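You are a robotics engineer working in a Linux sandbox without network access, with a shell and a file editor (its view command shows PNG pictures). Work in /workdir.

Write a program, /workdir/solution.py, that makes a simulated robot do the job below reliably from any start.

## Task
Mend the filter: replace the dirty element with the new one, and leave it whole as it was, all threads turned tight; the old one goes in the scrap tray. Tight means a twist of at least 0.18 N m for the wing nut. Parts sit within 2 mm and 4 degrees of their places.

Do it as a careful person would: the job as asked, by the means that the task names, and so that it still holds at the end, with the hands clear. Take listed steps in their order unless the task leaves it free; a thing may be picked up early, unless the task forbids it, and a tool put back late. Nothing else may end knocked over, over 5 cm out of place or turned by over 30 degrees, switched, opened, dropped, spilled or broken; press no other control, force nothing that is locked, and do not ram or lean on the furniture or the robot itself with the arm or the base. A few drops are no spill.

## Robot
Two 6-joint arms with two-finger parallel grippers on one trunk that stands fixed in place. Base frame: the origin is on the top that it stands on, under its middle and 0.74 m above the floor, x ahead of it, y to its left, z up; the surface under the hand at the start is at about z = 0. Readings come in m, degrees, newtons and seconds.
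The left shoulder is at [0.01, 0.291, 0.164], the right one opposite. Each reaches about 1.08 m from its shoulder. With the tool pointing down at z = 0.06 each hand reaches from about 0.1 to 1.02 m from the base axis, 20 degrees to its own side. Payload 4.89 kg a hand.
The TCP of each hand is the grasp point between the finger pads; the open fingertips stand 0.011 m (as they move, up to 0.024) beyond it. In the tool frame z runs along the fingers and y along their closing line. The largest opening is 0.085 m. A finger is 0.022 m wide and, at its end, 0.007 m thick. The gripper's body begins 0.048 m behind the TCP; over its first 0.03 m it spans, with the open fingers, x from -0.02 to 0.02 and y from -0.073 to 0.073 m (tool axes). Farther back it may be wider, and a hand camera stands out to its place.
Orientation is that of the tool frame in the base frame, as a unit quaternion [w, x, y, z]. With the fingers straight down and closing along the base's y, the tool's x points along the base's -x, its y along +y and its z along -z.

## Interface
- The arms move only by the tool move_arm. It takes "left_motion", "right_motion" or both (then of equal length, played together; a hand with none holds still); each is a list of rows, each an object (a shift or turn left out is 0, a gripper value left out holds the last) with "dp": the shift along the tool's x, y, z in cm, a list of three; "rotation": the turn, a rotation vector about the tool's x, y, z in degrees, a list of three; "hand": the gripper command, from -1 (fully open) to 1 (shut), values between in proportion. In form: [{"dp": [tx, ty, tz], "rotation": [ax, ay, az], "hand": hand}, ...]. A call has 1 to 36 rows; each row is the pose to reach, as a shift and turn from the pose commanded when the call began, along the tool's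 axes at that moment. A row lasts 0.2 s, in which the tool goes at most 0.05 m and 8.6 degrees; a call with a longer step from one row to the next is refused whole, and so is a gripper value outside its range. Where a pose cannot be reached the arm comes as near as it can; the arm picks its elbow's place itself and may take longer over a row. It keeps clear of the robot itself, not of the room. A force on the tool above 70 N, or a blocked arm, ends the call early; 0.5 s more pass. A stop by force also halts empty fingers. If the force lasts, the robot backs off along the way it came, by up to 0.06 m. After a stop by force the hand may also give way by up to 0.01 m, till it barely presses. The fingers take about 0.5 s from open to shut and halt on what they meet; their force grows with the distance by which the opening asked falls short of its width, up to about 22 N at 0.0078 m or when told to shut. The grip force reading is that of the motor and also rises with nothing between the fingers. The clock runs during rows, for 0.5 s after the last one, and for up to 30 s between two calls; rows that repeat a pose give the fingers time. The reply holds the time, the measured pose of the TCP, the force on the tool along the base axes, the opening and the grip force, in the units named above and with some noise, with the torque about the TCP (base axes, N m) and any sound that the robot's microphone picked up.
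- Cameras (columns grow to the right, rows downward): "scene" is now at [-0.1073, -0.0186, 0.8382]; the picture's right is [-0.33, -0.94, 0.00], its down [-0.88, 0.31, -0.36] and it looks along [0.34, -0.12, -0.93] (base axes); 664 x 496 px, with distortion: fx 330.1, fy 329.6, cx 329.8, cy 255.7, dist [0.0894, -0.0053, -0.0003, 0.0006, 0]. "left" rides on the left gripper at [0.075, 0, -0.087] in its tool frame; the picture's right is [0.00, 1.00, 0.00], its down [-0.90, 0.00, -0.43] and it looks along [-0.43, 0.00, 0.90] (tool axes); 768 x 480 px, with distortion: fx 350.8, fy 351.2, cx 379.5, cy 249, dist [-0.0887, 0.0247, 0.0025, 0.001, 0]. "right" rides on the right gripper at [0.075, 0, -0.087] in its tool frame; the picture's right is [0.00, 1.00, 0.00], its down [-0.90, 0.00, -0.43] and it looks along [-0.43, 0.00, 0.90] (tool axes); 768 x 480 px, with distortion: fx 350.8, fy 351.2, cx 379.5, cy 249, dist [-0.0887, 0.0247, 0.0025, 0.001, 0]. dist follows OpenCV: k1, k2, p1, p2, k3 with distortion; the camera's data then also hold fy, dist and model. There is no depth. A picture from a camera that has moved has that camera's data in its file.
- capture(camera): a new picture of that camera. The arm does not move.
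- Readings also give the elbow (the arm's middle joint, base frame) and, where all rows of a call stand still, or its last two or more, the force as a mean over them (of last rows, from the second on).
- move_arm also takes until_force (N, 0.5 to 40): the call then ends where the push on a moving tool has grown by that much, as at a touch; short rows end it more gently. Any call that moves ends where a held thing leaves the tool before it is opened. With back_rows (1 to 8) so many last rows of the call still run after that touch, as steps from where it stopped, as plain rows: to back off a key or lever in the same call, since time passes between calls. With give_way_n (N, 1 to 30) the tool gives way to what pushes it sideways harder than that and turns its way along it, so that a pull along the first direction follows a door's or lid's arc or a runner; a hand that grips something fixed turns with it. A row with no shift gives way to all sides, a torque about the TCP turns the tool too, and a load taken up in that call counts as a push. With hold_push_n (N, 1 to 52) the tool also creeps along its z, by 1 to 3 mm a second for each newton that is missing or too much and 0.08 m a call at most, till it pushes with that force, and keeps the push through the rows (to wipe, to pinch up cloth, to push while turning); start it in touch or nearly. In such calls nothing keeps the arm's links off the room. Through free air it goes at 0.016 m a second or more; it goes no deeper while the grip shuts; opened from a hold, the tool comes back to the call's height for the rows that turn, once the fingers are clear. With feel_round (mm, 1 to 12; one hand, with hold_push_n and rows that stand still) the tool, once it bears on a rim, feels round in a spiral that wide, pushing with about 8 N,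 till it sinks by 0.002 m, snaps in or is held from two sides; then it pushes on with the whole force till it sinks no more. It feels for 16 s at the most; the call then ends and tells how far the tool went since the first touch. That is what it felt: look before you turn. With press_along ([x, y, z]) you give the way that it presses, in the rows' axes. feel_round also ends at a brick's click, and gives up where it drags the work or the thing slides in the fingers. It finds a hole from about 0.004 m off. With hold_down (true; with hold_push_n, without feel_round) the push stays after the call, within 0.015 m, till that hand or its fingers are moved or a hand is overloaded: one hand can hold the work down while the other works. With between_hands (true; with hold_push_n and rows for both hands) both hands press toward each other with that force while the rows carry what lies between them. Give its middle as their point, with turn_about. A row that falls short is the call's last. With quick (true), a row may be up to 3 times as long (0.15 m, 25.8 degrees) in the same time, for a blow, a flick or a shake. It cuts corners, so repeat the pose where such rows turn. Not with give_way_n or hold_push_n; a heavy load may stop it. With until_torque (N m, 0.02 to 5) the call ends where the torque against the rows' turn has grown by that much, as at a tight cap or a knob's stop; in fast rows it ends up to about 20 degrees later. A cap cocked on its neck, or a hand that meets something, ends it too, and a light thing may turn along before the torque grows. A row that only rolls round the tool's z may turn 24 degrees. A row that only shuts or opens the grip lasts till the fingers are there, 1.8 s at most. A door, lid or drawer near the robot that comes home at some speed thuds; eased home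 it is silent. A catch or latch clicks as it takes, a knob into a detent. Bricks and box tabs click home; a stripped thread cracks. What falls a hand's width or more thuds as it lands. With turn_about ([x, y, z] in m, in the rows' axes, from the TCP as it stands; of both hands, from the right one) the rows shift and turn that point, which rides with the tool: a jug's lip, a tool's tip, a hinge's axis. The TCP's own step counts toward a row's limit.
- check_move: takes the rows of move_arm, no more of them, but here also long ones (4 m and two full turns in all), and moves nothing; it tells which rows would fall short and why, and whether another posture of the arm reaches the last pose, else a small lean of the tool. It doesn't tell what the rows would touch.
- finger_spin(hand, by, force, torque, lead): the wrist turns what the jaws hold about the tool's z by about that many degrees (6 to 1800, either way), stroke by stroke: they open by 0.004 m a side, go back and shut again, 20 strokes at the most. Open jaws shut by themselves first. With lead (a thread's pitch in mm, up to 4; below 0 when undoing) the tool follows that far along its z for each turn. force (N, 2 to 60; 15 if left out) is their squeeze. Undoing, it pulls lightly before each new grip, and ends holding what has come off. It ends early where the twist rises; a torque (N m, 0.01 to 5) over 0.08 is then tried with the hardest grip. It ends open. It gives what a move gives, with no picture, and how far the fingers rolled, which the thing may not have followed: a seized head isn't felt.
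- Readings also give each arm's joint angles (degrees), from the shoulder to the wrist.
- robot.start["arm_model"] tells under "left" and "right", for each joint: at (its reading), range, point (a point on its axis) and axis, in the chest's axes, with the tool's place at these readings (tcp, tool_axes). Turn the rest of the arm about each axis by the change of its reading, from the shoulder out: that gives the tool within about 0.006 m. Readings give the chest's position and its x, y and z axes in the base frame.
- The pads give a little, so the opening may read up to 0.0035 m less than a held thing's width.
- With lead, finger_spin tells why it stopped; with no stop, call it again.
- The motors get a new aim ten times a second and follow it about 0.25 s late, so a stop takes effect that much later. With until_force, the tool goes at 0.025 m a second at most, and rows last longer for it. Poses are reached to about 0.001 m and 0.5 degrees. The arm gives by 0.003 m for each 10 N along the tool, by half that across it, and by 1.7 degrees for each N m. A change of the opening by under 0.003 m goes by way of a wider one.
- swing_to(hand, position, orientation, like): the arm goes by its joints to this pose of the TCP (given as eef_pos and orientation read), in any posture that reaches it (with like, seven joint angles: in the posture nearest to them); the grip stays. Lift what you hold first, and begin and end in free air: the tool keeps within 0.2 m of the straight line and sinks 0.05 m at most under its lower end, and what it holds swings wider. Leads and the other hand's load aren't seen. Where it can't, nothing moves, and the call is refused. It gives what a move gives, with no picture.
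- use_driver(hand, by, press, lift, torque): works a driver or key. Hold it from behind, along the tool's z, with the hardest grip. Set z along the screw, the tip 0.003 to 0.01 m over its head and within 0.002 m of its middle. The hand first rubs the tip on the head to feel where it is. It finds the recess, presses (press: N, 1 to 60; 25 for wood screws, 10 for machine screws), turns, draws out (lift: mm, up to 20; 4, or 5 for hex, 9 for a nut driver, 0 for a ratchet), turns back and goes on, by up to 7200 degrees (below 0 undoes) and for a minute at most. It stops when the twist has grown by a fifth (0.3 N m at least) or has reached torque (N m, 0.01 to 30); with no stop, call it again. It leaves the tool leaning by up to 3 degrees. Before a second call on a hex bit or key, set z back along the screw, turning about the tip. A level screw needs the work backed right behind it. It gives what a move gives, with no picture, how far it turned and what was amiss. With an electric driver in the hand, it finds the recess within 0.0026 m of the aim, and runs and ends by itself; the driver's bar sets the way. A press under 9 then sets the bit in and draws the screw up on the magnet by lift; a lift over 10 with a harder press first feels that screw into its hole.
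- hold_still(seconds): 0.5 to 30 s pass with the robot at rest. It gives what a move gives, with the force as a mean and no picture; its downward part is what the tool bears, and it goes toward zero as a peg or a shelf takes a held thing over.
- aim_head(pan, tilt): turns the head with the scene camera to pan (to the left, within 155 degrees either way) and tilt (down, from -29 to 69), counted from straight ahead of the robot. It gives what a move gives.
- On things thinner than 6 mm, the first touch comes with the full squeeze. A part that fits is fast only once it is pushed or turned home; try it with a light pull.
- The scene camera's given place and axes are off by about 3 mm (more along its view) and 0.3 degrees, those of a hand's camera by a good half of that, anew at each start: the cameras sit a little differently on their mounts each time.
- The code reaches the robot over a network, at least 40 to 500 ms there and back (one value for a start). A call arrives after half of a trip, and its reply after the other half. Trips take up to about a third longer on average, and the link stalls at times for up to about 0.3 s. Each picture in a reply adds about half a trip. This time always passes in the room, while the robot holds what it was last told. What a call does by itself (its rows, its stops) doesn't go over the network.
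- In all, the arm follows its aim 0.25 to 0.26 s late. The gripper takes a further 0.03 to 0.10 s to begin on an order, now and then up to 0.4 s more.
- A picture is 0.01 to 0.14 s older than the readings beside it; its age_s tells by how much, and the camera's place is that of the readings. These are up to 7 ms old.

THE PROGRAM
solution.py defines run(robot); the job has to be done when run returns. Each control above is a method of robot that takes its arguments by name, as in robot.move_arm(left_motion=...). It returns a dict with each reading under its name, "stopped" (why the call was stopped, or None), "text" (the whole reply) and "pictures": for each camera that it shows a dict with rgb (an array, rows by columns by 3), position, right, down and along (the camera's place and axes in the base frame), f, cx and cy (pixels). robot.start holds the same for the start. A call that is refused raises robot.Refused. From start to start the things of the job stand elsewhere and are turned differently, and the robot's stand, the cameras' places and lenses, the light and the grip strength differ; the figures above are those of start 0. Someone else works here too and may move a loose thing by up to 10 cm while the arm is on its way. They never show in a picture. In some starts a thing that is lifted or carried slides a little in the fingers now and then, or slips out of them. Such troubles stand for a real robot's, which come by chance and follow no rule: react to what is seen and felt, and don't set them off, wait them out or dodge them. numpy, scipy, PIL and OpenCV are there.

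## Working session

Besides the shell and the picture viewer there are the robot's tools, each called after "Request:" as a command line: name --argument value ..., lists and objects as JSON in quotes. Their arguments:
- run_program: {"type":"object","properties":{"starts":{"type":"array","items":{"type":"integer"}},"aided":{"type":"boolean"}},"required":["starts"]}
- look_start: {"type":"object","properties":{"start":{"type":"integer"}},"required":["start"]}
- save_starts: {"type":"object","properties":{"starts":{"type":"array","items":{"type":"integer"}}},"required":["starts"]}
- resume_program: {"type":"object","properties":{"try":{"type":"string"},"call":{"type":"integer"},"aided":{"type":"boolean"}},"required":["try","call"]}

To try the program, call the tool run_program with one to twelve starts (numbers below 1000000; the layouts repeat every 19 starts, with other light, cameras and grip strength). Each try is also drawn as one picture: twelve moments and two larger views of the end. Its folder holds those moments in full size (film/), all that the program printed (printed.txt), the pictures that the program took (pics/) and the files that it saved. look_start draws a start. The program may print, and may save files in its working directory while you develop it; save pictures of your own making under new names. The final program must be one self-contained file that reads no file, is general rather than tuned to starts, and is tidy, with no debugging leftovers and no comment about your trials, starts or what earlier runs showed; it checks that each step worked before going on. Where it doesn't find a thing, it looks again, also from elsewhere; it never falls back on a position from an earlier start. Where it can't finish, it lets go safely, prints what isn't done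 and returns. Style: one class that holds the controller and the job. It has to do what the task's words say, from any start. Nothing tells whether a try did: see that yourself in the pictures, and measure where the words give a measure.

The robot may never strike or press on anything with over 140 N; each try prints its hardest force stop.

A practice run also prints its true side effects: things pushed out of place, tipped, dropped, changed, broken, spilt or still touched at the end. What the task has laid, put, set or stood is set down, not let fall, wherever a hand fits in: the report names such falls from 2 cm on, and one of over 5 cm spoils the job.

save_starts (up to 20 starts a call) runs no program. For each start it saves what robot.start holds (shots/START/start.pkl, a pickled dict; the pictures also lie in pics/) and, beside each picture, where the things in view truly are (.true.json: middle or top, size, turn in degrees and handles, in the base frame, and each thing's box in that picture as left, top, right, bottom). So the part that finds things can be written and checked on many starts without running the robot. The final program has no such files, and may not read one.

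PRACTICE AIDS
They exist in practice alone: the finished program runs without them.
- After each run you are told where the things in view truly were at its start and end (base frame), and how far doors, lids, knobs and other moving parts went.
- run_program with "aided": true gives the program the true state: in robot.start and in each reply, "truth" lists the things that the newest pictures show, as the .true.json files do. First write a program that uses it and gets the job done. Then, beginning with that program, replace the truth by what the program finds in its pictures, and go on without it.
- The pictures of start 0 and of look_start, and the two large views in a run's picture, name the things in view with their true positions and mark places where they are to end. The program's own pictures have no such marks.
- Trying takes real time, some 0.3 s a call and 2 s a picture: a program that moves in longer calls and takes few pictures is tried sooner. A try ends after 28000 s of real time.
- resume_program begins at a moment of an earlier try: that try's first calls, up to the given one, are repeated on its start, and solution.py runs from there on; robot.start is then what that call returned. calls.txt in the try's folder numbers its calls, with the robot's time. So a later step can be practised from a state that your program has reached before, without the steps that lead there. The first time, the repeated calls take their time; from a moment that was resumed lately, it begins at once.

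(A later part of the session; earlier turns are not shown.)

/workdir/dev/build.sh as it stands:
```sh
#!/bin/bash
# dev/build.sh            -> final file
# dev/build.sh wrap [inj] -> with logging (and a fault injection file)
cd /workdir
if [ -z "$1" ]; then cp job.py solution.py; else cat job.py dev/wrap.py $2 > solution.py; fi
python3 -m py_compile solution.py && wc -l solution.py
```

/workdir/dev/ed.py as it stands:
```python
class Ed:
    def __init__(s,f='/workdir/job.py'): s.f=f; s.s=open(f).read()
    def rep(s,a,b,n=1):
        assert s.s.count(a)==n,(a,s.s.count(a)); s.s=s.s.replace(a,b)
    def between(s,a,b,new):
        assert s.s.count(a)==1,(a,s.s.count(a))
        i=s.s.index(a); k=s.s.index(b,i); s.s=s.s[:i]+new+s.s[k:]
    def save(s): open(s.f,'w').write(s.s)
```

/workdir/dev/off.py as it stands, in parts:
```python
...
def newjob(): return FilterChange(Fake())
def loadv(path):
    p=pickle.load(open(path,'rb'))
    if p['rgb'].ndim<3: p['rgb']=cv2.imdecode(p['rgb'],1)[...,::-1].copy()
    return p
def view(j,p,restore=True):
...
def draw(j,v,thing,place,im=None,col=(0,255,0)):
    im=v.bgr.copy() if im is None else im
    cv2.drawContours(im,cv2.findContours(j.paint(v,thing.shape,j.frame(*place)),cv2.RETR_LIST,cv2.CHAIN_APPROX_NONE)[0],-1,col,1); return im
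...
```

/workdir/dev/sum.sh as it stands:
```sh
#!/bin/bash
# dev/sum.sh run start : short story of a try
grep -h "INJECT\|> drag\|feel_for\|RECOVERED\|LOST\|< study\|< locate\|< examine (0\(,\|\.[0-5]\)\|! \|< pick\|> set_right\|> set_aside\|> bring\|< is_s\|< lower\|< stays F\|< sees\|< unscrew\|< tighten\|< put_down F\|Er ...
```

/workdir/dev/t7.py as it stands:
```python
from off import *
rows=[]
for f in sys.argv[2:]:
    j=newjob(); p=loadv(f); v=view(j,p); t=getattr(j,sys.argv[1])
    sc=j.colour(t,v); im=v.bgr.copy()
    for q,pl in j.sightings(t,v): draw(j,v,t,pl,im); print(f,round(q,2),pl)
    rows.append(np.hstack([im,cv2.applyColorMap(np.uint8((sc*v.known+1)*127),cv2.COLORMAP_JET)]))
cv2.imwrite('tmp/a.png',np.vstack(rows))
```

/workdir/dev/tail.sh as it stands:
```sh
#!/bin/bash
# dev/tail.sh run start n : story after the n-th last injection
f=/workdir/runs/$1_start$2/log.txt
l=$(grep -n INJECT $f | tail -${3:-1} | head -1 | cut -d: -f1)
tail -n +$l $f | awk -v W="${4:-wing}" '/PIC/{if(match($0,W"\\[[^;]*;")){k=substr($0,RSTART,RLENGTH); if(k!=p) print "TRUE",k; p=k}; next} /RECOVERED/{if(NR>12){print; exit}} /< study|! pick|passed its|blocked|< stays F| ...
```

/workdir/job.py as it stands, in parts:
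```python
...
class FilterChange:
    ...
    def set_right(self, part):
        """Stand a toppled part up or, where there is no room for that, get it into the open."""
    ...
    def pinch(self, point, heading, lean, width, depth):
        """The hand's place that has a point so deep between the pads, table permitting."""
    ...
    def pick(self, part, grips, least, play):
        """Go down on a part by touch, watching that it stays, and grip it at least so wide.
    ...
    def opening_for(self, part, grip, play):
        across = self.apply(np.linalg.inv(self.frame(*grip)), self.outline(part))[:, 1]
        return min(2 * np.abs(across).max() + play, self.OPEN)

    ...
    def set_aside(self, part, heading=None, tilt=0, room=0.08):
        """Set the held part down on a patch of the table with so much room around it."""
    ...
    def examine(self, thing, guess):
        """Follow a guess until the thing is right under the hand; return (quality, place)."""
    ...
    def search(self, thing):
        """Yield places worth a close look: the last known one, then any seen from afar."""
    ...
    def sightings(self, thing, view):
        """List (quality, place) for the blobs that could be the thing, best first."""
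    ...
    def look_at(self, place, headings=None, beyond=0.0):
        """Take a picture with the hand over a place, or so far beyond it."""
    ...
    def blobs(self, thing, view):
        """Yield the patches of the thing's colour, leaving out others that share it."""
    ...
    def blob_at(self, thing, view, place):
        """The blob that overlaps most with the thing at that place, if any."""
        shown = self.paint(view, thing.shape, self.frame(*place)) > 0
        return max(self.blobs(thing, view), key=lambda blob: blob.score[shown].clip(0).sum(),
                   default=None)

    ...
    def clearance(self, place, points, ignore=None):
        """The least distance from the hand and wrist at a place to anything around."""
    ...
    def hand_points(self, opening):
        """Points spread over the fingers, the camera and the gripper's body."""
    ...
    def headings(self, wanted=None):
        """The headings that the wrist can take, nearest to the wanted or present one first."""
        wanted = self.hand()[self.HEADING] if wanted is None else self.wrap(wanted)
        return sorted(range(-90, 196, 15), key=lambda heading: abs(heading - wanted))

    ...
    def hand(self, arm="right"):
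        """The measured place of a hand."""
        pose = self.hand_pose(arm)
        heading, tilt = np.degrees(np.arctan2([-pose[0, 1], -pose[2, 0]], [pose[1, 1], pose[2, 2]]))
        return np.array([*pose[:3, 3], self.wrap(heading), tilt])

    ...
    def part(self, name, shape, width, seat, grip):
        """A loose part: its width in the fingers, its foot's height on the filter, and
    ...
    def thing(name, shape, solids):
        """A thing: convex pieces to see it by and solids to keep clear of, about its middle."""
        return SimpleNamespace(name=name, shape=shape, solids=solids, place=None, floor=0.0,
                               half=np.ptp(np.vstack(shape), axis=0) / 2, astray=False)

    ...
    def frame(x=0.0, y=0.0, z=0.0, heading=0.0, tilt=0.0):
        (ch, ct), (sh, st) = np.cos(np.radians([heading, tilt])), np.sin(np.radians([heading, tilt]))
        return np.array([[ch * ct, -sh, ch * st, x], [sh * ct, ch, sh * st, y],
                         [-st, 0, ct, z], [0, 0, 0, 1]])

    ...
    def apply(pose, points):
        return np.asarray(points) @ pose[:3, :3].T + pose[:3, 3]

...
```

Request:
run_program --starts '[0,11,17,18,3,13]' --aided true

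```text
start 0: the program ran to its end; ended at 683 s after 383 calls; force stops 0; side effects: none; picture: runs/019_start0/film.png
truly, at the start (base frame, m): new element middle [0.136, 0.101, 0.023], turned 9.0 degrees; filter bowl middle [0.185, 0.0, 0.06], turned -90.0 degrees; wing nut middle [0.185, 0.0, 0.101], turned -90.0 degrees; scrap tray top [0.109, -0.164, 0.004], turned -56.0 degrees; leaflet middle [0.42, 0.047, 0.133], turned -107.0 degrees
truly, at the end (base frame, m): new element middle [0.133, 0.124, 0.023], turned 0.0 degrees; filter bowl middle [0.182, -0.004, 0.075], turned -88.0 degrees; wing nut middle [0.109, -0.002, 0.011], turned 159.0 degrees; dirty element middle [0.184, -0.001, 0.06], turned -89.0 degrees; scrap tray top [0.109, -0.164, 0.004], turned -56.0 degrees; leaflet middle [0.42, 0.047, 0.133], turned -107.0 degrees; scrap tray middle [0.109, -0.164, 0.013], turned -56.0 degrees
1 FAIL the wing nut could not be put in its place
{'LOST:wing nut': 5, 'study:wing nut': 6, 'pick:wing nut': 4} pics 43

start 11: the program ran to its end; ended at 754 s after 484 calls; force stops 0; side effects: none; picture: runs/019_start11/film.png
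truly, at the start (base frame, m): new element middle [0.268, 0.182, 0.023], turned -146.0 degrees; filter bowl middle [0.235, 0.05, 0.06], turned -90.0 degrees; wing nut middle [0.235, 0.05, 0.101], turned -90.0 degrees; scrap tray top [0.218, -0.092, 0.004], turned -70.0 degrees; leaflet middle [0.533, 0.157, 0.133], turned -91.0 degrees; scrap tray middle [0.218, -0.092, 0.013], turned -70.0 degrees
truly, at the end (base frame, m): new element middle [0.268, 0.182, 0.023], turned -146.0 degrees; filter bowl middle [0.235, 0.05, 0.06], turned -90.0 degrees; wing nut middle [0.185, 0.004, 0.009], turned -21.0 degrees; scrap tray top [0.218, -0.092, 0.004], turned -70.0 degrees; scrap tray middle [0.218, -0.092, 0.013], turned -70.0 degrees
2 FAIL the wing nut could not be put in its place
{'LOST:wing nut': 2, 'study:wing nut': 14} pics 68

start 17: the program ran to its end; ended at 994 s after 550 calls; force stops 0; side effects: none; picture: runs/019_start17/film.png
truly, at the start (base frame, m): new element middle [0.202, 0.169, 0.023], turned 21.0 degrees; filter bowl middle [0.235, 0.05, 0.06], turned -90.0 degrees; wing nut middle [0.235, 0.05, 0.101], turned -90.0 degrees; scrap tray top [0.308, -0.146, 0.004], turned -95.0 degrees; leaflet middle [0.525, -0.09, 0.133], turned -102.0 degrees; scrap tray middle [0.308, -0.146, 0.013], turned -95.0 degrees
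truly, at the end (base frame, m): new element middle [0.202, 0.169, 0.023], turned 21.0 degrees; filter bowl middle [0.235, 0.05, 0.06], turned -90.0 degrees; wing nut middle [0.352, 0.15, 0.011], turned 0.0 degrees; scrap tray top [0.308, -0.146, 0.004], turned -95.0 degrees; leaflet middle [0.525, -0.09, 0.133], turned -102.0 degrees
4 3 1 1 2 {'LOST:wing nut': 5, 'study:wing nut': 11, 'stays:wing nut': 2, 'pick:wing nut': 2} pics 65

start 18: the program ran to its end; ended at 773 s after 569 calls; force stops 0; side effects: none; picture: runs/019_start18/film.png
truly, at the start (base frame, m): new element middle [0.16, 0.172, 0.023], turned 46.0 degrees; filter bowl middle [0.185, 0.05, 0.06], turned -90.0 degrees; wing nut middle [0.185, 0.05, 0.101], turned -90.0 degrees; scrap tray top [0.202, -0.123, 0.004], turned -109.0 degrees; leaflet middle [0.452, 0.096, 0.133], turned -80.0 degrees
truly, at the end (base frame, m): new element middle [0.16, 0.172, 0.023], turned 46.0 degrees; filter bowl middle [0.185, 0.05, 0.06], turned -90.0 degrees; wing nut middle [0.335, 0.176, 0.007], turned -82.0 degrees; scrap tray top [0.202, -0.123, 0.004], turned -109.0 degrees; scrap tray middle [0.202, -0.123, 0.013], turned -109.0 degrees; leaflet middle [0.455, 0.096, 0.133], turned -81.0 degrees
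FAIL the wing nut is not in sight
{'LOST:wing nut': 1, 'study:wing nut': 11, 'locate:wing nut': 1, 'pick:wing nut': 2} pics 85

start 3: the program ran to its end; ended at 526 s after 318 calls; force stops 0; side effects: none; picture: runs/019_start3/film.png
truly, at the start (base frame, m): new element middle [0.217, 0.259, 0.023], turned 114.0 degrees; filter bowl middle [0.235, 0.1, 0.06], turned -90.0 degrees; wing nut middle [0.235, 0.1, 0.101], turned -90.0 degrees; scrap tray top [0.224, -0.038, 0.004], turned -74.0 degrees; leaflet middle [0.525, 0.072, 0.133], turned -86.0 degrees; scrap tray middle [0.224, -0.038, 0.013], turned -74.0 degrees
truly, at the end (base frame, m): new element middle [0.215, 0.26, 0.023], turned 112.0 degrees; filter bowl middle [0.235, 0.1, 0.06], turned -90.0 degrees; wing nut middle [0.233, 0.057, 0.019], turned 172.0 degrees; scrap tray top [0.224, -0.038, 0.004], turned -74.0 degrees; leaflet middle [0.525, 0.072, 0.133], turned -86.0 degrees; scrap tray middle [0.224, -0.038, 0.013], turned -74.0 degrees
4 FAIL the wing nut is not in sight
{'LOST:wing nut': 3, 'study:wing nut': 4, 'stays:wing nut': 1, 'pick:wing nut': 2, 'put_down': 1, 'locate:wing nut': 1} pics 37

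start 13: the program ran to its end; ended at 543 s after 389 calls; force stops 0; side effects: none; picture: runs/019_start13/film.png
truly, at the start (base frame, m): new element middle [0.217, 0.258, 0.023], turned 115.0 degrees; filter bowl middle [0.185, 0.1, 0.06], turned -90.0 degrees; wing nut middle [0.185, 0.1, 0.101], turned -90.0 degrees; scrap tray top [0.159, -0.117, 0.004], turned -120.0 degrees; leaflet middle [0.483, 0.116, 0.133], turned -110.0 degrees; scrap tray middle [0.159, -0.117, 0.013], turned -120.0 degrees
truly, at the end (base frame, m): new element middle [0.217, 0.258, 0.023], turned 116.0 degrees; filter bowl middle [0.185, 0.1, 0.06], turned -90.0 degrees; wing nut middle [0.252, 0.249, 0.011], turned -134.0 degrees; scrap tray top [0.159, -0.117, 0.004], turned -120.0 degrees; scrap tray middle [0.159, -0.117, 0.013], turned -120.0 degrees; leaflet middle [0.483, 0.116, 0.133], turned -110.0 degrees
3 3 FAIL the wing nut is not in sight
{'LOST:wing nut': 3, 'study:wing nut': 6, 'stays:wing nut': 1, 'pick:wing nut': 3, 'locate:wing nut': 1} pics 49
```

```bash
cd /workdir && for s in 0 11 18 3 13; do echo == $s; dev/tail.sh 019 $s | uniq | head -$([ $s = 0 ] && echo 34 || echo 20); done
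```

```text
== 0
 LOST wing nut
TRUE wing[0.109, 0.031, 0.011] y163 t0;
 < study (0.8617,[0.1090 0.0324 0.0112 73 0]) cpu2.5
 ! pick no room
 > drag_out wing nut
TRUE wing[0.108, 0.03, 0.011] y166 t0;
 < study (0.8692,[0.1081 0.0314 0.0112 76 0]) cpu2.3
 ! pick no room
 > drag_out wing nut
TRUE wing[0.107, 0.03, 0.011] y167 t0;
 < study (0.8464,[0.1069 0.0308 0.0112 76 0]) cpu2.5
 ! pick no room
 > drag_out wing nut
TRUE wing[0.106, 0.029, 0.011] y168 t0;
 < study (0.852,[0.1071 0.0296 0.0112 78 0]) cpu3.1
 ! pick no room
 > drag_out wing nut
TRUE wing[0.107, 0.014, 0.011] y164 t0;
 < study (0.8576,[0.1070 0.0143 0.0112 -104 0]) cpu4.4
 ! pick no room
 > drag_out wing nut
TRUE wing[0.109, -0.002, 0.011] y159 t0;
 < sees_nut_on_bowl True cpu3.3
 ! pick no room
 pick: . #302 [0.1730 0.0212 0.1092 129 60] w0.0578 f0 F[0.7, -0.6 
 . #304 [0.1672 0.0274 0.1215 129 60] w0.0136 f18 F[-17.9, 1 True
 > set_aside wing nut 179.8 59.59
 LOST wing nut
 < sees_nut_on_bowl True cpu3.3
 ! pick no room
 pick: . #316 [0.1668 0.0153 0.1101 126 60] w0.0585 f0 F[-0.4, -0. 
 . #319 [0.1647 0.0201 0.1180 126 60] w0.0340 f18 F[-5.8, 13 True
 > set_aside wing nut 180.2 59.55
 LOST wing nut
== 11
 LOST wing nut
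TRUE wing[0.198, 0.002, 0.012] y-18 t124;
 < study (0.8104,[0.1988 0.0009 0.0070 -109 117]) cpu2.3
 ! pick no room
 > drag_out wing nut
TRUE wing[0.188, 0.004, 0.009] y-7 t90;
 < study (0.8051,[0.1876 0.0029 0.0070 -96 117]) cpu1.9
 ! pick no room
 > drag_out wing nut
TRUE wing[0.188, 0.004, 0.009] y-9 t90;
 < study (0.7932,[0.1874 0.0038 0.0070 -95 117]) cpu2.2
 ! pick no room
 > drag_out wing nut
TRUE wing[0.187, 0.004, 0.009] y-12 t90;
 < study (0.8146,[0.1869 0.0039 0.0070 -100 117]) cpu2.8
 ! pick no room
 > drag_out wing nut
TRUE wing[0.187, 0.005, 0.009] y-14 t90;
 < study (0.794,[0.1868 0.0040 0.0070 -102 117]) cpu2.5
 ! pick no room
== 18
 LOST wing nut
TRUE wing[0.327, 0.174, 0.007] y-86 t117;
 < study (0.8763,[0.3279 0.1761 0.0070 1 117]) cpu2.1
 ! pick no room
 > drag_out wing nut
 < study (0.8785,[0.3283 0.1769 0.0070 1 117]) cpu2.5
 ! pick no room
 > drag_out wing nut
TRUE wing[0.328, 0.175, 0.007] y-87 t117;
 < study (0.934,[0.3292 0.1761 0.0070 4 117]) cpu2.5
 ! pick no room
 > drag_out wing nut
TRUE wing[0.329, 0.175, 0.007] y-87 t117;
 < study (0.888,[0.3298 0.1770 0.0070 1 117]) cpu2.0
 ! pick no room
 > drag_out wing nut
TRUE wing[0.33, 0.176, 0.007] y-87 t117;
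 < study (0.8843,[0.3305 0.1781 0.0070 -0 117]) cpu1.7
 ! pick no room
 > drag_out wing nut
== 3
 LOST wing nut
TRUE wing[0.233, 0.057, 0.019] y172 t62;
 < locate False cpu1.8 [0.1780 0.0657 0.0112 -5 0]
 > feel_for_nut 
 pick: . #312 [0.2346 0.1511 0.0360 90 0] w0.0854 f0 F[-0.2, 0.9, 
 . #315 [0.2354 0.1492 0.0376 90 -0] w0.0000 f20 F[-0.1, 0.6 False
 ! pick no room
 < feel_for_nut False
COUNTS {'LOST:wing nut': 3, 'study:wing nut': 4, 'stays:wing nut': 1, 'pick:wing nut': 2, 'put_down': 1, 'loca
== 13
 LOST wing nut
TRUE wing[0.252, 0.249, 0.011] y-134 t0;
 < locate False cpu3.0 [0.1970 0.1693 0.0112 92 0]
 > feel_for_nut 
 pick: . #372 [0.1834 0.1493 0.0372 90 0] w0.0849 f0 F[0.0, 1.0, - 
 . #374 [0.1849 0.1489 0.0368 90 -0] w0.0001 f17 F[-0.1, 0.5 False
 pick: . #383 [0.1847 0.0511 0.0363 90 0] w0.0852 f0 F[-0.3, -0.9, 
 . #386 [0.1844 0.0512 0.0370 90 -0] w0.0002 f15 F[0.0, 0.1, False
 < feel_for_nut False
COUNTS {'LOST:wing nut': 3, 'study:wing nut': 6, 'stays:wing nut': 1, 'pick:wing nut': 3, 'locate:wing nut': 1
```

```bash
cd /workdir && for s in 11 18 0; do grep -A9 "> drag_out" runs/019_start$s/log.txt | sed -n 12,22p | tr -s ' ' | cut -c1-190; done; cat > tmp/v.py <<'E'
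import sys,re; sys.path.insert(0,'dev')
from off import *
rows=[]
for f in ('019_start13/v040','019_start13/v042','019_start0/v033','019_start0/v037'):
    p=loadv('runs/'+f+'.pkl'); j=newjob(); v=view(j,p); im=v.bgr.copy()
    for t in (j.new,j.bowl):
        draw(j,v,t,t.place,im,(0,0,255))
    rows.append(cv2.resize(im,None,fx=0.8,fy=0.8)); print(f,j.hand(),[(o['name'],o['centre'],o['tilt']) for o in p['truth'] if o['name'] in('wing nut','filter bowl')])
cv2.imwrite('tmp/a.png',np.vstack([np.hstack(rows[:2]),np.hstack(rows[2:])]))
E
python3 tmp/v.py; grep -n "sees_nut_on_bowl True" -B22 runs/019_start0/log.txt | grep "PIC\|best_heading (0.[3-9]" | tail -12 | cut -c1-100
```

```text
 > drag_out wing nut
 . #242 move t365.1 [0.1810 0.0074 0.1442 180 0] w0.0000 f30 F[0.8, 0.5, -0.1] Tz-0.04 
 . #243 move t368.2 [0.1806 0.0026 0.1450 105 -10] w0.0000 f30 F[0.4, -0.2, -0.1] Tz-0.01 
 . #244 move t371.2 [0.1803 -0.0012 0.1453 30 -20] w0.0000 f30 F[-1.0, 0.5, -0.1] Tz-0.01 
 . #245 move t372.6 [0.1802 -0.0008 0.0537 30 -20] w0.0000 f30 F[-0.5, -0.3, -0.1] Tz-0.02 
 . #246 move t374.6 [0.1807 -0.0014 0.0400 30 -20] w0.0000 f30 F[-0.2, 0.1, 0.5] Tz-0.02 {'until_force': 4} stopped in row 7 (right hand): the force on the tool changed by as much as was ask
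 . #247 move t375.6 [0.1813 -0.0006 0.0402 30 -20] w0.0000 f30 F[-1.7, -2.1, 7.0] Tz0.03 {'hold_push_n': 5} 
 . #248 move t379.0 [0.1394 0.0193 0.0261 30 -20] w0.0000 f30 F[1.8, -3.3, 5.4] Tz0.02 {'hold_push_n': 5} 
 . #249 move t380.4 [0.1390 0.0192 0.1427 30 -20] w0.0000 f31 F[0.1, -0.2, 0.1] Tz-0.04 
 < drag_out None
--
 > drag_out wing nut
 . #187 move t273.2 [0.3261 0.1756 0.1463 180 -0] w0.0000 f23 F[0.1, 0.6, 0.4] Tz-0.01 
 . #188 move t275.2 [0.3129 0.1767 0.1445 180 40] w0.0000 f23 F[0.1, -0.5, -0.3] Tz0.02 
 . #189 move t276.6 [0.3139 0.1757 0.0487 180 40] w0.0000 f23 F[0.8, 0.4, 0.6] Tz0.00 
 . #190 move t277.9 [0.3132 0.1771 0.0434 180 40] w0.0000 f24 F[0.0, 0.1, -0.3] Tz-0.01 {'until_force': 4} stopped in row 4 (right hand): the force on the tool changed by as much as was aske
 . #191 move t278.9 [0.3141 0.1772 0.0439 180 40] w0.0000 f23 F[-2.4, -0.7, 5.2] Tz0.00 {'hold_push_n': 5} 
 . #192 move t282.3 [0.2792 0.1777 0.0255 180 40] w0.0000 f23 F[-0.5, 0.0, 3.1] Tz0.03 {'hold_push_n': 5} 
 . #193 move t283.6 [0.2795 0.1765 0.1452 180 40] w0.0000 f23 F[0.6, 0.2, 0.7] Tz0.01 
 < drag_out None
 < set_right None
--
 > drag_out wing nut
 . #213 move t366.0 [0.1090 0.0314 0.1450 150 -0] w0.0000 f16 F[-1.1, -1.0, -0.9] Tz-0.01 
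 . #214 move t370.1 [0.1112 0.0465 0.1457 75 40] w0.0000 f16 F[0.2, -0.4, 0.6] Tz-0.04 
 . #215 move t371.7 [0.1137 0.0473 0.0497 75 40] w0.0000 f16 F[-0.4, 0.3, -0.6] Tz-0.05 
 . #216 move t374.1 [0.1117 0.0455 0.0347 75 40] w0.0000 f17 F[0.6, 0.2, -0.2] Tz-0.02 {'until_force': 4} stopped in row 8 (right hand): the force on the tool changed by as much as was asked
 . #217 move t375.3 [0.1118 0.0452 0.0342 75 40] w0.0000 f12 F[-0.6, 1.0, 5.1] Tz-0.03 {'hold_push_n': 5} 
 . #218 move t378.9 [0.0851 0.0770 0.0253 75 40] w0.0000 f16 F[4.4, -6.2, 14.5] Tz0.04 {'hold_push_n': 5} 
 . #219 move t380.5 [0.0831 0.0779 0.1403 75 39] w0.0000 f16 F[-0.5, 0.8, 0.3] Tz0.02 
 < drag_out None
 < set_right None
--
019_start13/v040 [ 0.2611  0.049   0.33   -0.4584 -0.0009] [('filter bowl', [0.185, 0.1, 0.06], 0), ('wing nut', [0.252, 0.249, 0.011], 0)]
019_start13/v042 [ 0.2619 -0.2016  0.3288  0.1146 -0.0005] [('filter bowl', [0.185, 0.1, 0.06], 0), ('wing nut', [0.252, 0.249, 0.011], 0)]
019_start0/v033 [  0.1682   0.0622   0.1457 105.2052  -0.3214] [('filter bowl', [0.185, 0.0, 0.06], 0), ('wing nut', [0.107, 0.014, 0.011], 0)]
019_start0/v037 [ 0.2028  0.061   0.1454 75.0461  0.1818] [('filter bowl', [0.189, -0.003, 0.075], 16), ('wing nut', [0.109, -0.002, 0.011], 0)]
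1093-   < best_heading (0.3387,[0.1645 0.0044 0.1012 144 0])
1164-   < best_heading (0.4429,[0.1829 0.0209 0.1012 102 0])
1166-   < best_heading (0.4547,[0.1746 0.0182 0.1012 111 0])
1168-   < best_heading (0.4303,[0.1681 0.0124 0.1012 129 0])
1170-   < best_heading (0.3287,[0.1645 0.0044 0.1012 147 0])
1251-   < best_heading (0.5192,[0.1829 0.0209 0.1012 81 0])
1253-   < best_heading (0.4978,[0.1746 0.0182 0.1012 99 0])
1255-   < best_heading (0.4162,[0.1681 0.0124 0.1012 120 0])
1327-   < best_heading (0.3715,[0.1829 0.0209 0.1012 87 0])
1329-   < best_heading (0.3308,[0.1746 0.0182 0.1012 114 0])
1412-   < best_heading (0.4233,[0.1829 0.0209 0.1012 75 0])
1414-   < best_heading (0.3166,[0.1746 0.0182 0.1012 99 0])
```

View /workdir/tmp/a.png

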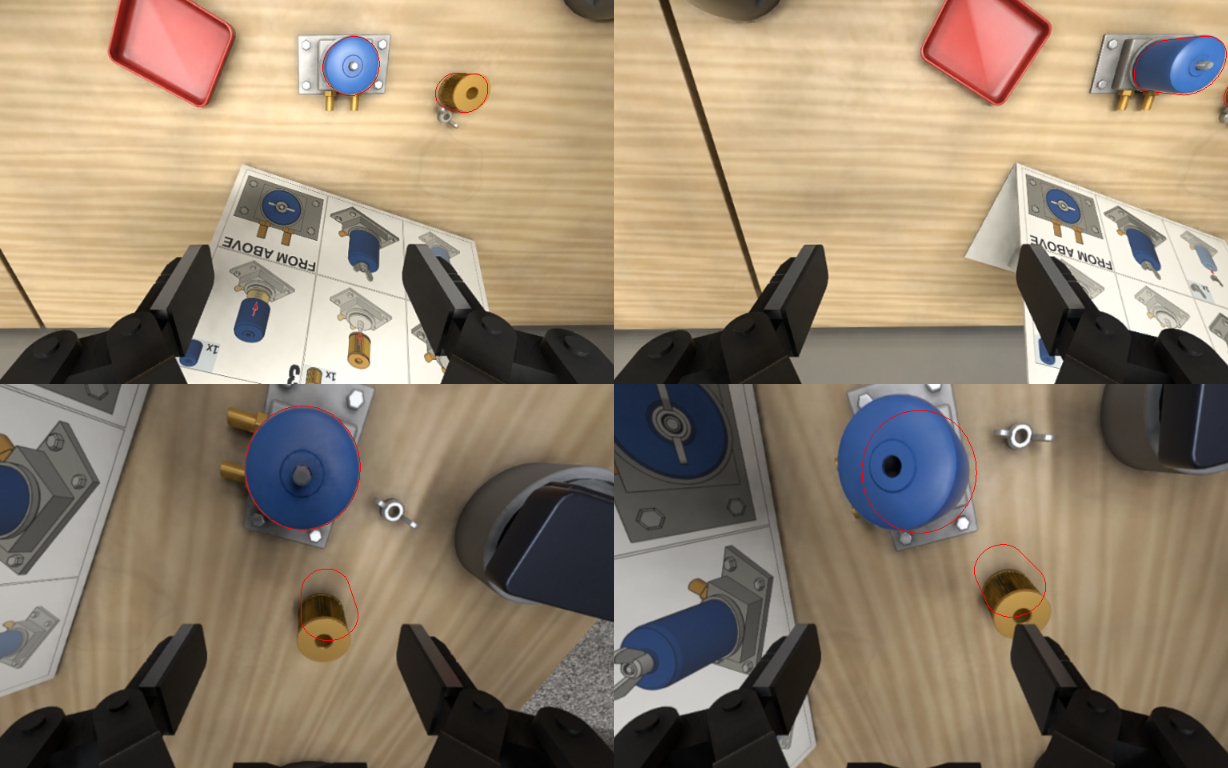

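```bash
cd /workdir && cat > tmp/v.py <<'E'
import sys,re,time; sys.path.insert(0,'dev')
from off import *
cases=[('019_start0',[0.109,0.0324,0.0112,73,0]),('019_start11',[0.1876,0.0029,0.007,-96,117]),('019_start11',[0.1988,0.0009,0.007,-109,117]),('019_start18',[0.3279,0.1761,0.007,1,117]),('018_start18',[0.1864,0.1215,0.0112,85,0]),('018_start0',[0.043,-0.057,0.007,156,117]),('018_start17',[0.0858,0.0504,0.007,103,117]),('019_start3',[0.235,0.051,0.017,90,0])]
for d,pl in cases:
    p=loadv('runs/%s/v010.pkl'%d); j=newjob(); view(j,p); j.held=None; n=j.nut; n.place=np.array(pl,float); out=[]
    def best(leans,offs,depths,play=0.016):
        b=(-9,)
        for lean in leans:
          for h in range(-90,211,15):
            for o in offs:
              for dp in depths:
                pt=j.apply(j.frame(*n.place[:3],h),(o,0,0)); g=j.pinch(pt,h,lean,0.042,dp)
                pts=np.vstack([j.hand_points(x) for x in np.linspace(0.01,j.opening_for(n,g,play),3)])
                b=max(b,(round(1000*j.clearance(g,pts,n),1),h,lean,o,dp))
        return b
    print(d,best((0,-20,20),(0,),(0.004,)),best((0,-20,20),(-0.007,0.007),(0.004,)),best((-35,35,-10,10),(0,),(0.004,)),best((0,-20,20),(0,),(-0.002,)))
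for k in (38,39,40,41,42,43,44):
    p=loadv('runs/019_start13/v%03d.pkl'%k); j=newjob(); v=view(j,p); print(k,j.hand(),[(round(q,2),pl[:2]) for q,pl in j.sightings(j.nut,v)])
E
python3 tmp/v.py; python3 dev/t7.py nut runs/019_start13/v040.pkl
```

```text
019_start0 (np.float64(1.3), 180, 0, 0, 0.004) (np.float64(3.2), 180, 0, -0.007, 0.004) (np.float64(5.7), 0, 10, 0, 0.004) (np.float64(1.3), 180, 0, 0, -0.002)
019_start11 (np.float64(-6.2), 180, 0, 0, 0.004) (np.float64(-6.0), 180, 0, 0.007, 0.004) (-9,) (np.float64(-6.0), 75, -20, 0, -0.002)
019_start11 (np.float64(-8.0), 210, 0, 0, 0.004) (np.float64(-6.9), 180, 0, 0.007, 0.004) (-9,) (np.float64(-7.2), 75, -20, 0, -0.002)
019_start18 (np.float64(-7.6), 15, 0, 0, 0.004) (np.float64(-2.1), 15, 0, -0.007, 0.004) (-9,) (np.float64(-5.2), 195, 20, 0, -0.002)
018_start18 (np.float64(-3.7), 90, 0, 0, 0.004) (np.float64(3.3), 90, 0, 0.007, 0.004) (np.float64(-2.2), 90, 35, 0, 0.004) (np.float64(0.0), 105, 20, 0, -0.002)
018_start0 (-9,) (np.float64(-3.8), 105, 0, -0.007, 0.004) (-9,) (np.float64(-1.9), 120, -20, 0, -0.002)
018_start17 (np.float64(-3.1), 210, 0, 0, 0.004) (np.float64(3.0), 210, 0, -0.007, 0.004) (-9,) (np.float64(11.4), 60, 20, 0, -0.002)
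019_start3 (np.float64(-6.9), 90, 0, 0, 0.004) (np.float64(-5.6), 105, 0, -0.007, 0.004) (np.float64(-7.0), 90, -10, 0, 0.004) (np.float64(-6.9), 90, 0, 0, -0.002)
38 [  0.1216   0.1177   0.1444 164.9396   0.0986] [(np.float64(0.67), array([0.2375, 0.2535]))]
39 [ 0.1984  0.1684  0.1444  0.     -0.    ] []
40 [ 0.2611  0.049   0.33   -0.4584 -0.0009] [(np.float64(0.71), array([0.2407, 0.2558]))]
41 [0.2401 0.2571 0.1455 0.1146 0.0002] []
42 [ 0.2619 -0.2016  0.3288  0.1146 -0.0005] []
43 [0.2608 0.2996 0.3301 0.1146 0.0001] [(np.float64(0.78), array([0.2473, 0.246 ]))]
44 [ 0.2473  0.2462  0.145  -0.3438 -0.0003] []
runs/019_start13/v040.pkl 0.71 [ 0.2407  0.2558  0.0112 39.1834  0.    ]
```

```bash
cd /workdir && cat > tmp/p.py <<'E'
import sys; sys.path.insert(0,'dev')
from ed import Ed
e=Ed()
e.between('''    def set_right(self, part):''','''    def pinch(''','''    def set_right(self, part):
        """Stand a toppled part up or, where there is no room for that, lay it in the open."""
        facing = part.place[self.HEADING]
        part.astray = True
        for grips, least, tilt in self.low_grips(part):
            with suppress(LookupError):
                self.pick(part, grips, least, 0.016)
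                break
        else:
            raise RuntimeError(f"there is no room to grip the {part.name}")
        if self.held:
            heading, lean = self.hand()[3:]
            upright = np.clip(lean - tilt * np.cos(np.radians(heading - facing)), -30, 60)
            self.set_aside(part, heading + 180 - facing, upright, room=0.15)
            part.astray = True

    def low_grips(self, part):
        """Yield groups of grips, best first, with their least width and the tilt to undo."""
        facing, tilt = part.place[3:]
        point, width = self.apply(self.frame(*part.place), (0, 0, 0.6 * part.grip)), 2 * part.half[1]
        for ways in ([(180, -30), (0, 60)], [(180, -15), (0, 45)], [(180, 0), (0, 30), (0, 0)]):
            yield ([self.pinch(point, facing + turn, lean, width, 0.017) for turn, lean in ways],
                   width - 0.006, tilt)
        for offsets in ([(0, 0, 0)], [(0.007, 0, 0), (-0.007, 0, 0), (0, 0, 0.006)]):
            yield ([self.pinch(self.apply(self.frame(*part.place[:3], facing + turn), offset),
                               facing + turn, lean, width, 0.004) for offset in offsets
                    for lean in (0, -20, 20) for turn in range(90, 450, 30)], 0.15 * part.width, 0)

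''')
e.rep('''        for guess in self.search(thing):
            with suppress(LookupError):
                quality, place = self.examine(thing, guess)
                if quality > 0.6:
                    thing.place = place
                    return True
''','''        for guess in self.search(thing):
            for heading in (0, 150):
                with suppress(LookupError):
                    quality, place = self.examine(thing, guess, heading)
                    if quality > 0.6:
                        thing.place = place
                        return True
''')
e.rep("def examine(self, thing, guess):","def examine(self, thing, guess, heading):")
e.rep("view = self.look_at(guess)","view = self.look_at(guess, self.headings(heading))")
e.rep("blobs = [self.blob_at(part, one, place) for one in (view, other)]","blobs = [blob for one in (view, other) if (blob := self.blob_at(part, one, place))]")
e.rep('''        return max(self.blobs(thing, view), key=lambda blob: blob.score[shown].clip(0).sum(),
                   default=None)''','''        return max((blob for blob in self.blobs(thing, view) if blob.inside[shown].any()),
                   key=lambda blob: blob.score[shown].clip(0).sum(), default=None)''')
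e.rep("if any(blob is None for blob in blobs):","if not any(blobs):")
e.save()
E
python3 tmp/p.py; python3 -c "import sys; print(sys.version)"; sed -i "s/^SEED=.*/SEED=1; COUNT=4; WHO='bowl'; RADIUS=(0.04,0.13); TILT=(30,60); ZS=(0.13,0.17)/" dev/inj_loop.py; dev/build.sh wrap dev/inj_loop.py
```

```text
3.13.15 (main, Aug  5 2026, 12:25:43) [GCC 15.3.0]
1143 solution.py
```

Request:
run_program --starts '[1,7,12,14]' --aided true

```text
start 1: the program ran to its end; ended at 536 s after 385 calls; force stops 0; side effects: none; picture: runs/020_start1/film.png
truly, at the start (base frame, m): new element middle [0.31, 0.202, 0.023], turned 136.0 degrees; filter bowl middle [0.185, 0.1, 0.06], turned -90.0 degrees; wing nut middle [0.185, 0.1, 0.101], turned -90.0 degrees; scrap tray top [0.186, -0.133, 0.004], turned -53.0 degrees; leaflet middle [0.491, 0.103, 0.133], turned -87.0 degrees
truly, at the end (base frame, m): new element middle [0.31, 0.202, 0.023], turned 136.0 degrees; filter bowl middle [0.645, -0.305, 0.029], turned 76.0 degrees; wing nut middle [0.29, -0.03, 0.011], turned -45.0 degrees; dirty element middle [0.185, 0.1, 0.059], turned -90.0 degrees; scrap tray top [0.186, -0.133, 0.004], turned -53.0 degrees
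4 3 FAIL the bowl is not in sight
{'LOST:bowl': 3, 'is_seated:bowl': 8, 'study:bowl': 7, 'pick:bowl': 3, 'put_down': 1, 'stays:bowl': 2, 'locate:bowl': 1} pics 55

start 7: the program ran to its end; ended at 641 s after 482 calls; force stops 0; side effects: none; picture: runs/020_start7/film.png
truly, at the start (base frame, m): new element middle [0.163, 0.23, 0.023], turned -46.0 degrees; filter bowl middle [0.235, 0.05, 0.06], turned -90.0 degrees; wing nut middle [0.235, 0.05, 0.101], turned -90.0 degrees; scrap tray top [0.206, -0.136, 0.004], turned -121.0 degrees; leaflet middle [0.5, 0.004, 0.133], turned -75.0 degrees; scrap tray middle [0.206, -0.136, 0.013], turned -121.0 degrees
truly, at the end (base frame, m): new element middle [0.163, 0.23, 0.023], turned -46.0 degrees; filter bowl middle [0.496, 0.292, 0.03], turned -76.0 degrees; wing nut middle [0.29, 0.242, 0.011], turned -88.0 degrees; dirty element middle [0.235, 0.05, 0.059], turned -90.0 degrees; scrap tray top [0.207, -0.136, 0.004], turned -121.0 degrees; leaflet middle [0.5, 0.004, 0.133], turned -75.0 degrees
FAIL there is no room to grip the bowl
{'LOST:wing nut': 1, 'study:wing nut': 3, 'stays:wing nut': 1, 'pick:wing nut': 1, 'LOST:bowl': 1, 'is_seated:bowl': 6, 'study:bowl': 6, 'pick:bowl': 3, 'stays:bowl': 1} pics 50

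start 12: the program ran to its end; ended at 434 s after 319 calls; force stops 0; side effects: none; picture: runs/020_start12/film.png
truly, at the start (base frame, m): new element middle [0.098, 0.125, 0.023], turned 69.0 degrees; filter bowl middle [0.135, 0.0, 0.06], turned -90.0 degrees; wing nut middle [0.135, 0.0, 0.101], turned -90.0 degrees; scrap tray top [0.099, -0.152, 0.004], turned -113.0 degrees; leaflet middle [0.423, -0.112, 0.133], turned -75.0 degrees
truly, at the end (base frame, m): new element middle [0.101, 0.134, 0.023], turned 89.0 degrees; filter bowl middle [0.32, 0.301, 0.03], turned -51.0 degrees; wing nut middle [0.202, 0.145, 0.011], turned -31.0 degrees; dirty element middle [0.135, 0.0, 0.059], turned -90.0 degrees; leaflet middle [0.414, -0.129, 0.133], turned -74.0 degrees
 "solution.py", line 951, in move
    stop = self.call("move_arm", **{f"{arm}_motion": rows}, **options)
  File "solution.py", line 980, in call
    self.reading = getattr(self.robot, control)(**arguments)
                   ~~~~~~~~~~~~~~~~~~~~~~~~~~~~^^^^^^^^^^^^^
  File "solution.py", line 1065, in f
    r=getattr(s._r,name)(**kw); s.calls+=1
    return self._answer()
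           ~~~~~~~~~~~~^^
Refused: row 1 steps farther than a row can; nothing moved

{'LOST:bowl': 1, 'is_seated:bowl': 4, 'study:bowl': 4} pics 30

start 14: the program ran to its end; ended at 747 s after 564 calls; force stops 2, the hardest at 369 N; side effects: pressed on filter bench with the arm or base; picture: runs/020_start14/film.png
truly, at the start (base frame, m): new element middle [0.277, 0.167, 0.023], turned -150.0 degrees; filter bowl middle [0.185, 0.0, 0.06], turned -90.0 degrees; wing nut middle [0.185, 0.0, 0.101], turned -90.0 degrees; scrap tray top [0.217, -0.158, 0.004], turned -77.0 degrees; leaflet middle [0.474, -0.085, 0.133], turned -80.0 degrees; scrap tray middle [0.217, -0.158, 0.013], turned -77.0 degrees
truly, at the end (base frame, m): new element middle [0.277, 0.167, 0.023], turned -150.0 degrees; filter bowl middle [0.439, 0.419, 0.03], turned 140.0 degrees; wing nut middle [0.14, 0.15, 0.011], turned 176.0 degrees; scrap tray top [0.217, -0.16, 0.004], turned -77.0 degrees; leaflet middle [0.474, -0.085, 0.133], turned -80.0 degrees
FAIL the arm was stopped in row 2 (right hand): the force on the tool passed its limit at 369 N (the readings are from after the stop); the commanded pose is now the measured one
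The hand could not withdraw: row 1 steps farther than a row can; nothing moved.
{'LOST:wing nut': 8, 'study:wing nut': 2, 'LOST:bowl': 1, 'is_seated:bowl': 7, 'study:bowl': 7, 'pick:bowl': 4} pics 65
```

```bash
cd /workdir && grep -n -B12 -A6 "passed its" runs/020_start14/log.txt | grep -v " fit " | tr -s ' ' | cut -c1-175 | head -60; echo; grep -B14 "Refused" runs/020_start12/log.txt | grep -v " fit " | head -20 | tr -s ' ' | cut -c1-170
```

```text
1365- . #555 move t737.9 [0.4107 0.2999 0.0558 164 60] w0.0577 f28 F[0.6, 0.7, -0.7] Tz-0.01 {'until_force': 4} 
1366- . #556 move t740.3 [0.4096 0.3006 0.0413 165 60] w0.0577 f29 F[-0.5, 0.4, 0.6] Tz-0.01 {'until_force': 3} stopped in row 10 (right hand): the force on the tool changed b
1367- . #557 move t741.3 [0.4096 0.3006 0.0412 165 60] w0.0776 f0 F[-0.1, 0.3, 0.0] Tz0.02 
1368- . #558 move t742.7 [0.4086 0.3005 0.1445 165 60] w0.0776 f0 F[0.3, 0.2, -0.1] Tz-0.01 
1369- < put_down True
1370- < set_aside True cpu4.2
1371- < set_right None cpu4.6
1372- < fetch False cpu7.3
1373- > fetch bowl
1374- > is_seated bowl
1375- . #559 move t743.7 [0.4090 0.3008 0.1429 165 61] w0.0846 f0 F[0.3, 2.7, -10.3] Tz-0.19 
1376- . #561 move t744.9 [0.4137 0.3012 0.1437 164 62] w0.0828 f0 F[6.1, 4.1, -30.2] Tz-0.04 
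1377: . #562 move t746.2 [0.4731 0.3431 0.1304 154 80] w0.0433 f0 F[81.0, -0.5, 27.1] Tz1.36 stopped in row 2 (right hand): the force on the tool passed its limit at 369 N (th
1378: ! is_seated RuntimeError('the arm was stopped in row 2 (right hand): the force on the tool passed its limit at 369 N (the readings are from after the stop); the commande
1379: ! fetch RuntimeError('the arm was stopped in row 2 (right hand): the force on the tool passed its limit at 369 N (the readings are from after the stop); the commanded po
1380: ! bring RuntimeError('the arm was stopped in row 2 (right hand): the force on the tool passed its limit at 369 N (the readings are from after the stop); the commanded po
1381-> withdraw 
1382: . #563 move t746.9 [0.4743 0.3584 0.0550 150 77] w0.0597 f0 F[0.2, -3.1, 1.7] Tz0.21 stopped in row 1 (right hand): the force on the tool passed its limit at 179 N (the 
1383-< withdraw None
1384-COUNTS {'LOST:wing nut': 8, 'study:wing nut': 2, 'LOST:bowl': 1, 'is_seated:bowl': 7, 'study:bowl': 7, 'pick:bowl': 4}

 . #310 move t428.7 [0.3188 0.3008 0.0400 180 60] w0.0576 f40 F[0.0, -0.4, 0.9] Tz0.01 {'until_force': 3} stopped in row 10 (right hand): the force on the tool changed by
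 . #311 move t429.6 [0.3188 0.3008 0.0399 180 60] w0.0778 f0 F[0.6, -0.2, 0.5] Tz0.00 
 . #312 move t430.8 [0.3176 0.2998 0.1349 180 60] w0.0778 f0 F[0.7, 0.2, -0.3] Tz0.01 
 < put_down True
 < set_aside True cpu2.9
 < set_right None cpu3.2
 < fetch False cpu5.2
 > fetch bowl
 > is_seated bowl
 . #313 move t431.8 [0.3177 0.2998 0.1350 180 60] w0.0853 f0 F[-0.3, -0.4, 0.3] Tz-0.01 
 . check right hand would fall short: row 5, 8 (row 5: the arm would meet the robot's body; short by 0.086 m and 46.0 degrees; another posture of the arm reaches the las
 . check right hand would fall short: row 5, 6, 7, 8, 9, 10, 11, 12 (row 5: the arm would meet the robot's body; short by 0.086 m and 54.0 degrees; another posture of th
 . #317 move t433.2 [0.3181 0.3002 0.1457 180 60] w0.0853 f0 F[0.2, -1.0, 0.0] Tz-0.01 
 . #318 move t433.9 [0.3169 0.2987 0.1454 179 60] w0.0853 f0 F[0.2, -0.4, 0.4] Tz0.00 
 ! is_seated Refused('row 1 steps farther than a row can; nothing moved')
 ! fetch Refused('row 1 steps farther than a row can; nothing moved')
 ! bring Refused('row 1 steps farther than a row can; nothing moved')
--
 ^^^^^^^^^^^^^^^^^^^^^^^^^^^^^^^^^^^^^^^^^^^^^^^^^^^^^^^^^
 File "solution.py", line 926, in travel
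```

```bash
cd /workdir && bash dev/sum.sh 020 14 | head -40; grep -B12 -m2 "LOST" runs/020_start14/log.txt | tr -s ' ' | cut -c1-200
```

```text
 < locate True [0.1845 0.0012 0.0600 0 0]
> bring wing nut g
  < sees_nut_on_bowl True
  < unscrew True
 > set_aside wing nut
  LOST wing nut
  < sees_nut_on_bowl True cpu1.9
  < unscrew True
 > set_aside wing nut
  LOST wing nut
  < sees_nut_on_bowl True cpu2.3
  < unscrew True
 > set_aside wing nut
  LOST wing nut
  < sees_nut_on_bowl True cpu2.2
  < unscrew True
 > set_aside wing nut
  LOST wing nut
  < sees_nut_on_bowl True cpu1.9
  < unscrew True
 > set_aside wing nut
  LOST wing nut
  < sees_nut_on_bowl True cpu1.8
  < unscrew True
 > set_aside wing nut
  LOST wing nut
  < sees_nut_on_bowl True cpu2.1
  < unscrew True
 > set_aside wing nut
  LOST wing nut
  < sees_nut_on_bowl True cpu1.8
  < unscrew False
  < sees_nut_on_bowl False
    < study (0.8752,[0.1832 0.0917 0.0070 -119 117])
  < locate True cpu2.0 [0.1832 0.0917 0.0070 -119 117]
  > set_right wing nut
    ! pick LookupError('the hand has no room to reach in')
    ! pick LookupError('the hand has no room to reach in')
    ! pick LookupError('the hand has no room to reach in')
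   < pick True
 . #92 move t143.4 [0.1853 -0.0002 0.1344 130 0] w0.0041 f26 F[3.6, -4.1, 0.3] Tz-0.04 
 . #93 move t144.5 [0.1853 -0.0002 0.1344 130 0] w0.0041 f26 F[0.2, -1.3, 0.3] Tz0.01 {'until_force': 3} stopped in row 2 (right hand): the force on the tool changed by as much as was asked; the comma
 . #94 move t145.5 [0.1841 -0.0002 0.1341 130 0] w0.0553 f0 F[0.2, -0.3, 0.4] Tz-0.04 
 . #95 move t147.6 [0.1845 0.0003 0.1330 -50 0] w0.0553 f0 F[-0.3, 0.7, 0.5] Tz-0.01 
 . #96 move t148.6 [0.1852 0.0000 0.1345 -49 -0] w0.0553 f0 F[-0.3, -0.3, -0.8] Tz0.02 
 . #97 move t149.8 [0.1849 -0.0002 0.1344 -49 0] w0.0042 f25 F[-0.9, -2.2, 0.6] Tz0.01 
 . #98 move t152.0 [0.1855 0.0003 0.1352 130 0] w0.0042 f25 F[-2.6, 0.2, -0.5] Tz0.01 
 . #99 move t154.3 [0.1854 0.0002 0.1426 130 0] w0.0042 f26 F[-0.4, -0.5, 0.4] Tz0.00 {'until_force': 3} 
 < unscrew True
 < fetch True
 > set_aside wing nut
 . #100 move t155.3 [0.1845 0.0003 0.1681 130 0] w0.0000 f24 F[-0.2, 0.3, 0.1] Tz0.00 
 LOST wing nut
--
 . #106 move t164.5 [0.2208 0.0222 0.1473 44 0] w0.0552 f0 F[0.4, 0.2, 0.7] Tz0.00 
 . #107 move t167.6 [0.1841 0.0010 0.1503 -48 -0] w0.0552 f0 F[0.0, -1.0, 0.0] Tz-0.01 
 . #108 move t169.6 [0.1853 0.0011 0.1359 -48 0] w0.0552 f0 F[-0.6, 0.0, -0.1] Tz0.01 {'until_force': 5} 
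 . #109 move t170.6 [0.1852 -0.0007 0.1349 -48 0] w0.0552 f0 F[0.0, 0.1, 0.0] Tz0.00 
 . #110 move t171.6 [0.1853 0.0004 0.1347 -48 -0] w0.0552 f0 F[0.1, -0.8, 0.1] Tz0.01 
 . #111 move t172.7 [0.1851 0.0002 0.1347 -48 -0] w0.0041 f26 F[-0.2, -1.1, -0.3] Tz-0.12 
 . #112 move t174.5 [0.1908 0.0147 0.1400 56 -2] w0.0001 f23 F[0.7, -0.8, 0.5] Tz-0.03 stopped in row 7 (right hand): the held thing left the tool; the commanded pose is now the measured one 
 . #113 move t176.9 [0.1910 0.0149 0.1464 56 -2] w0.0001 f23 F[0.7, 0.6, 0.1] Tz0.02 {'until_force': 3} 
 < unscrew True
 < fetch True cpu2.1
 > set_aside wing nut
 . #114 move t177.9 [0.1912 0.0158 0.1685 56 -2] w0.0001 f24 F[0.5, 1.3, -0.3] Tz-0.01 
 LOST wing nut
```

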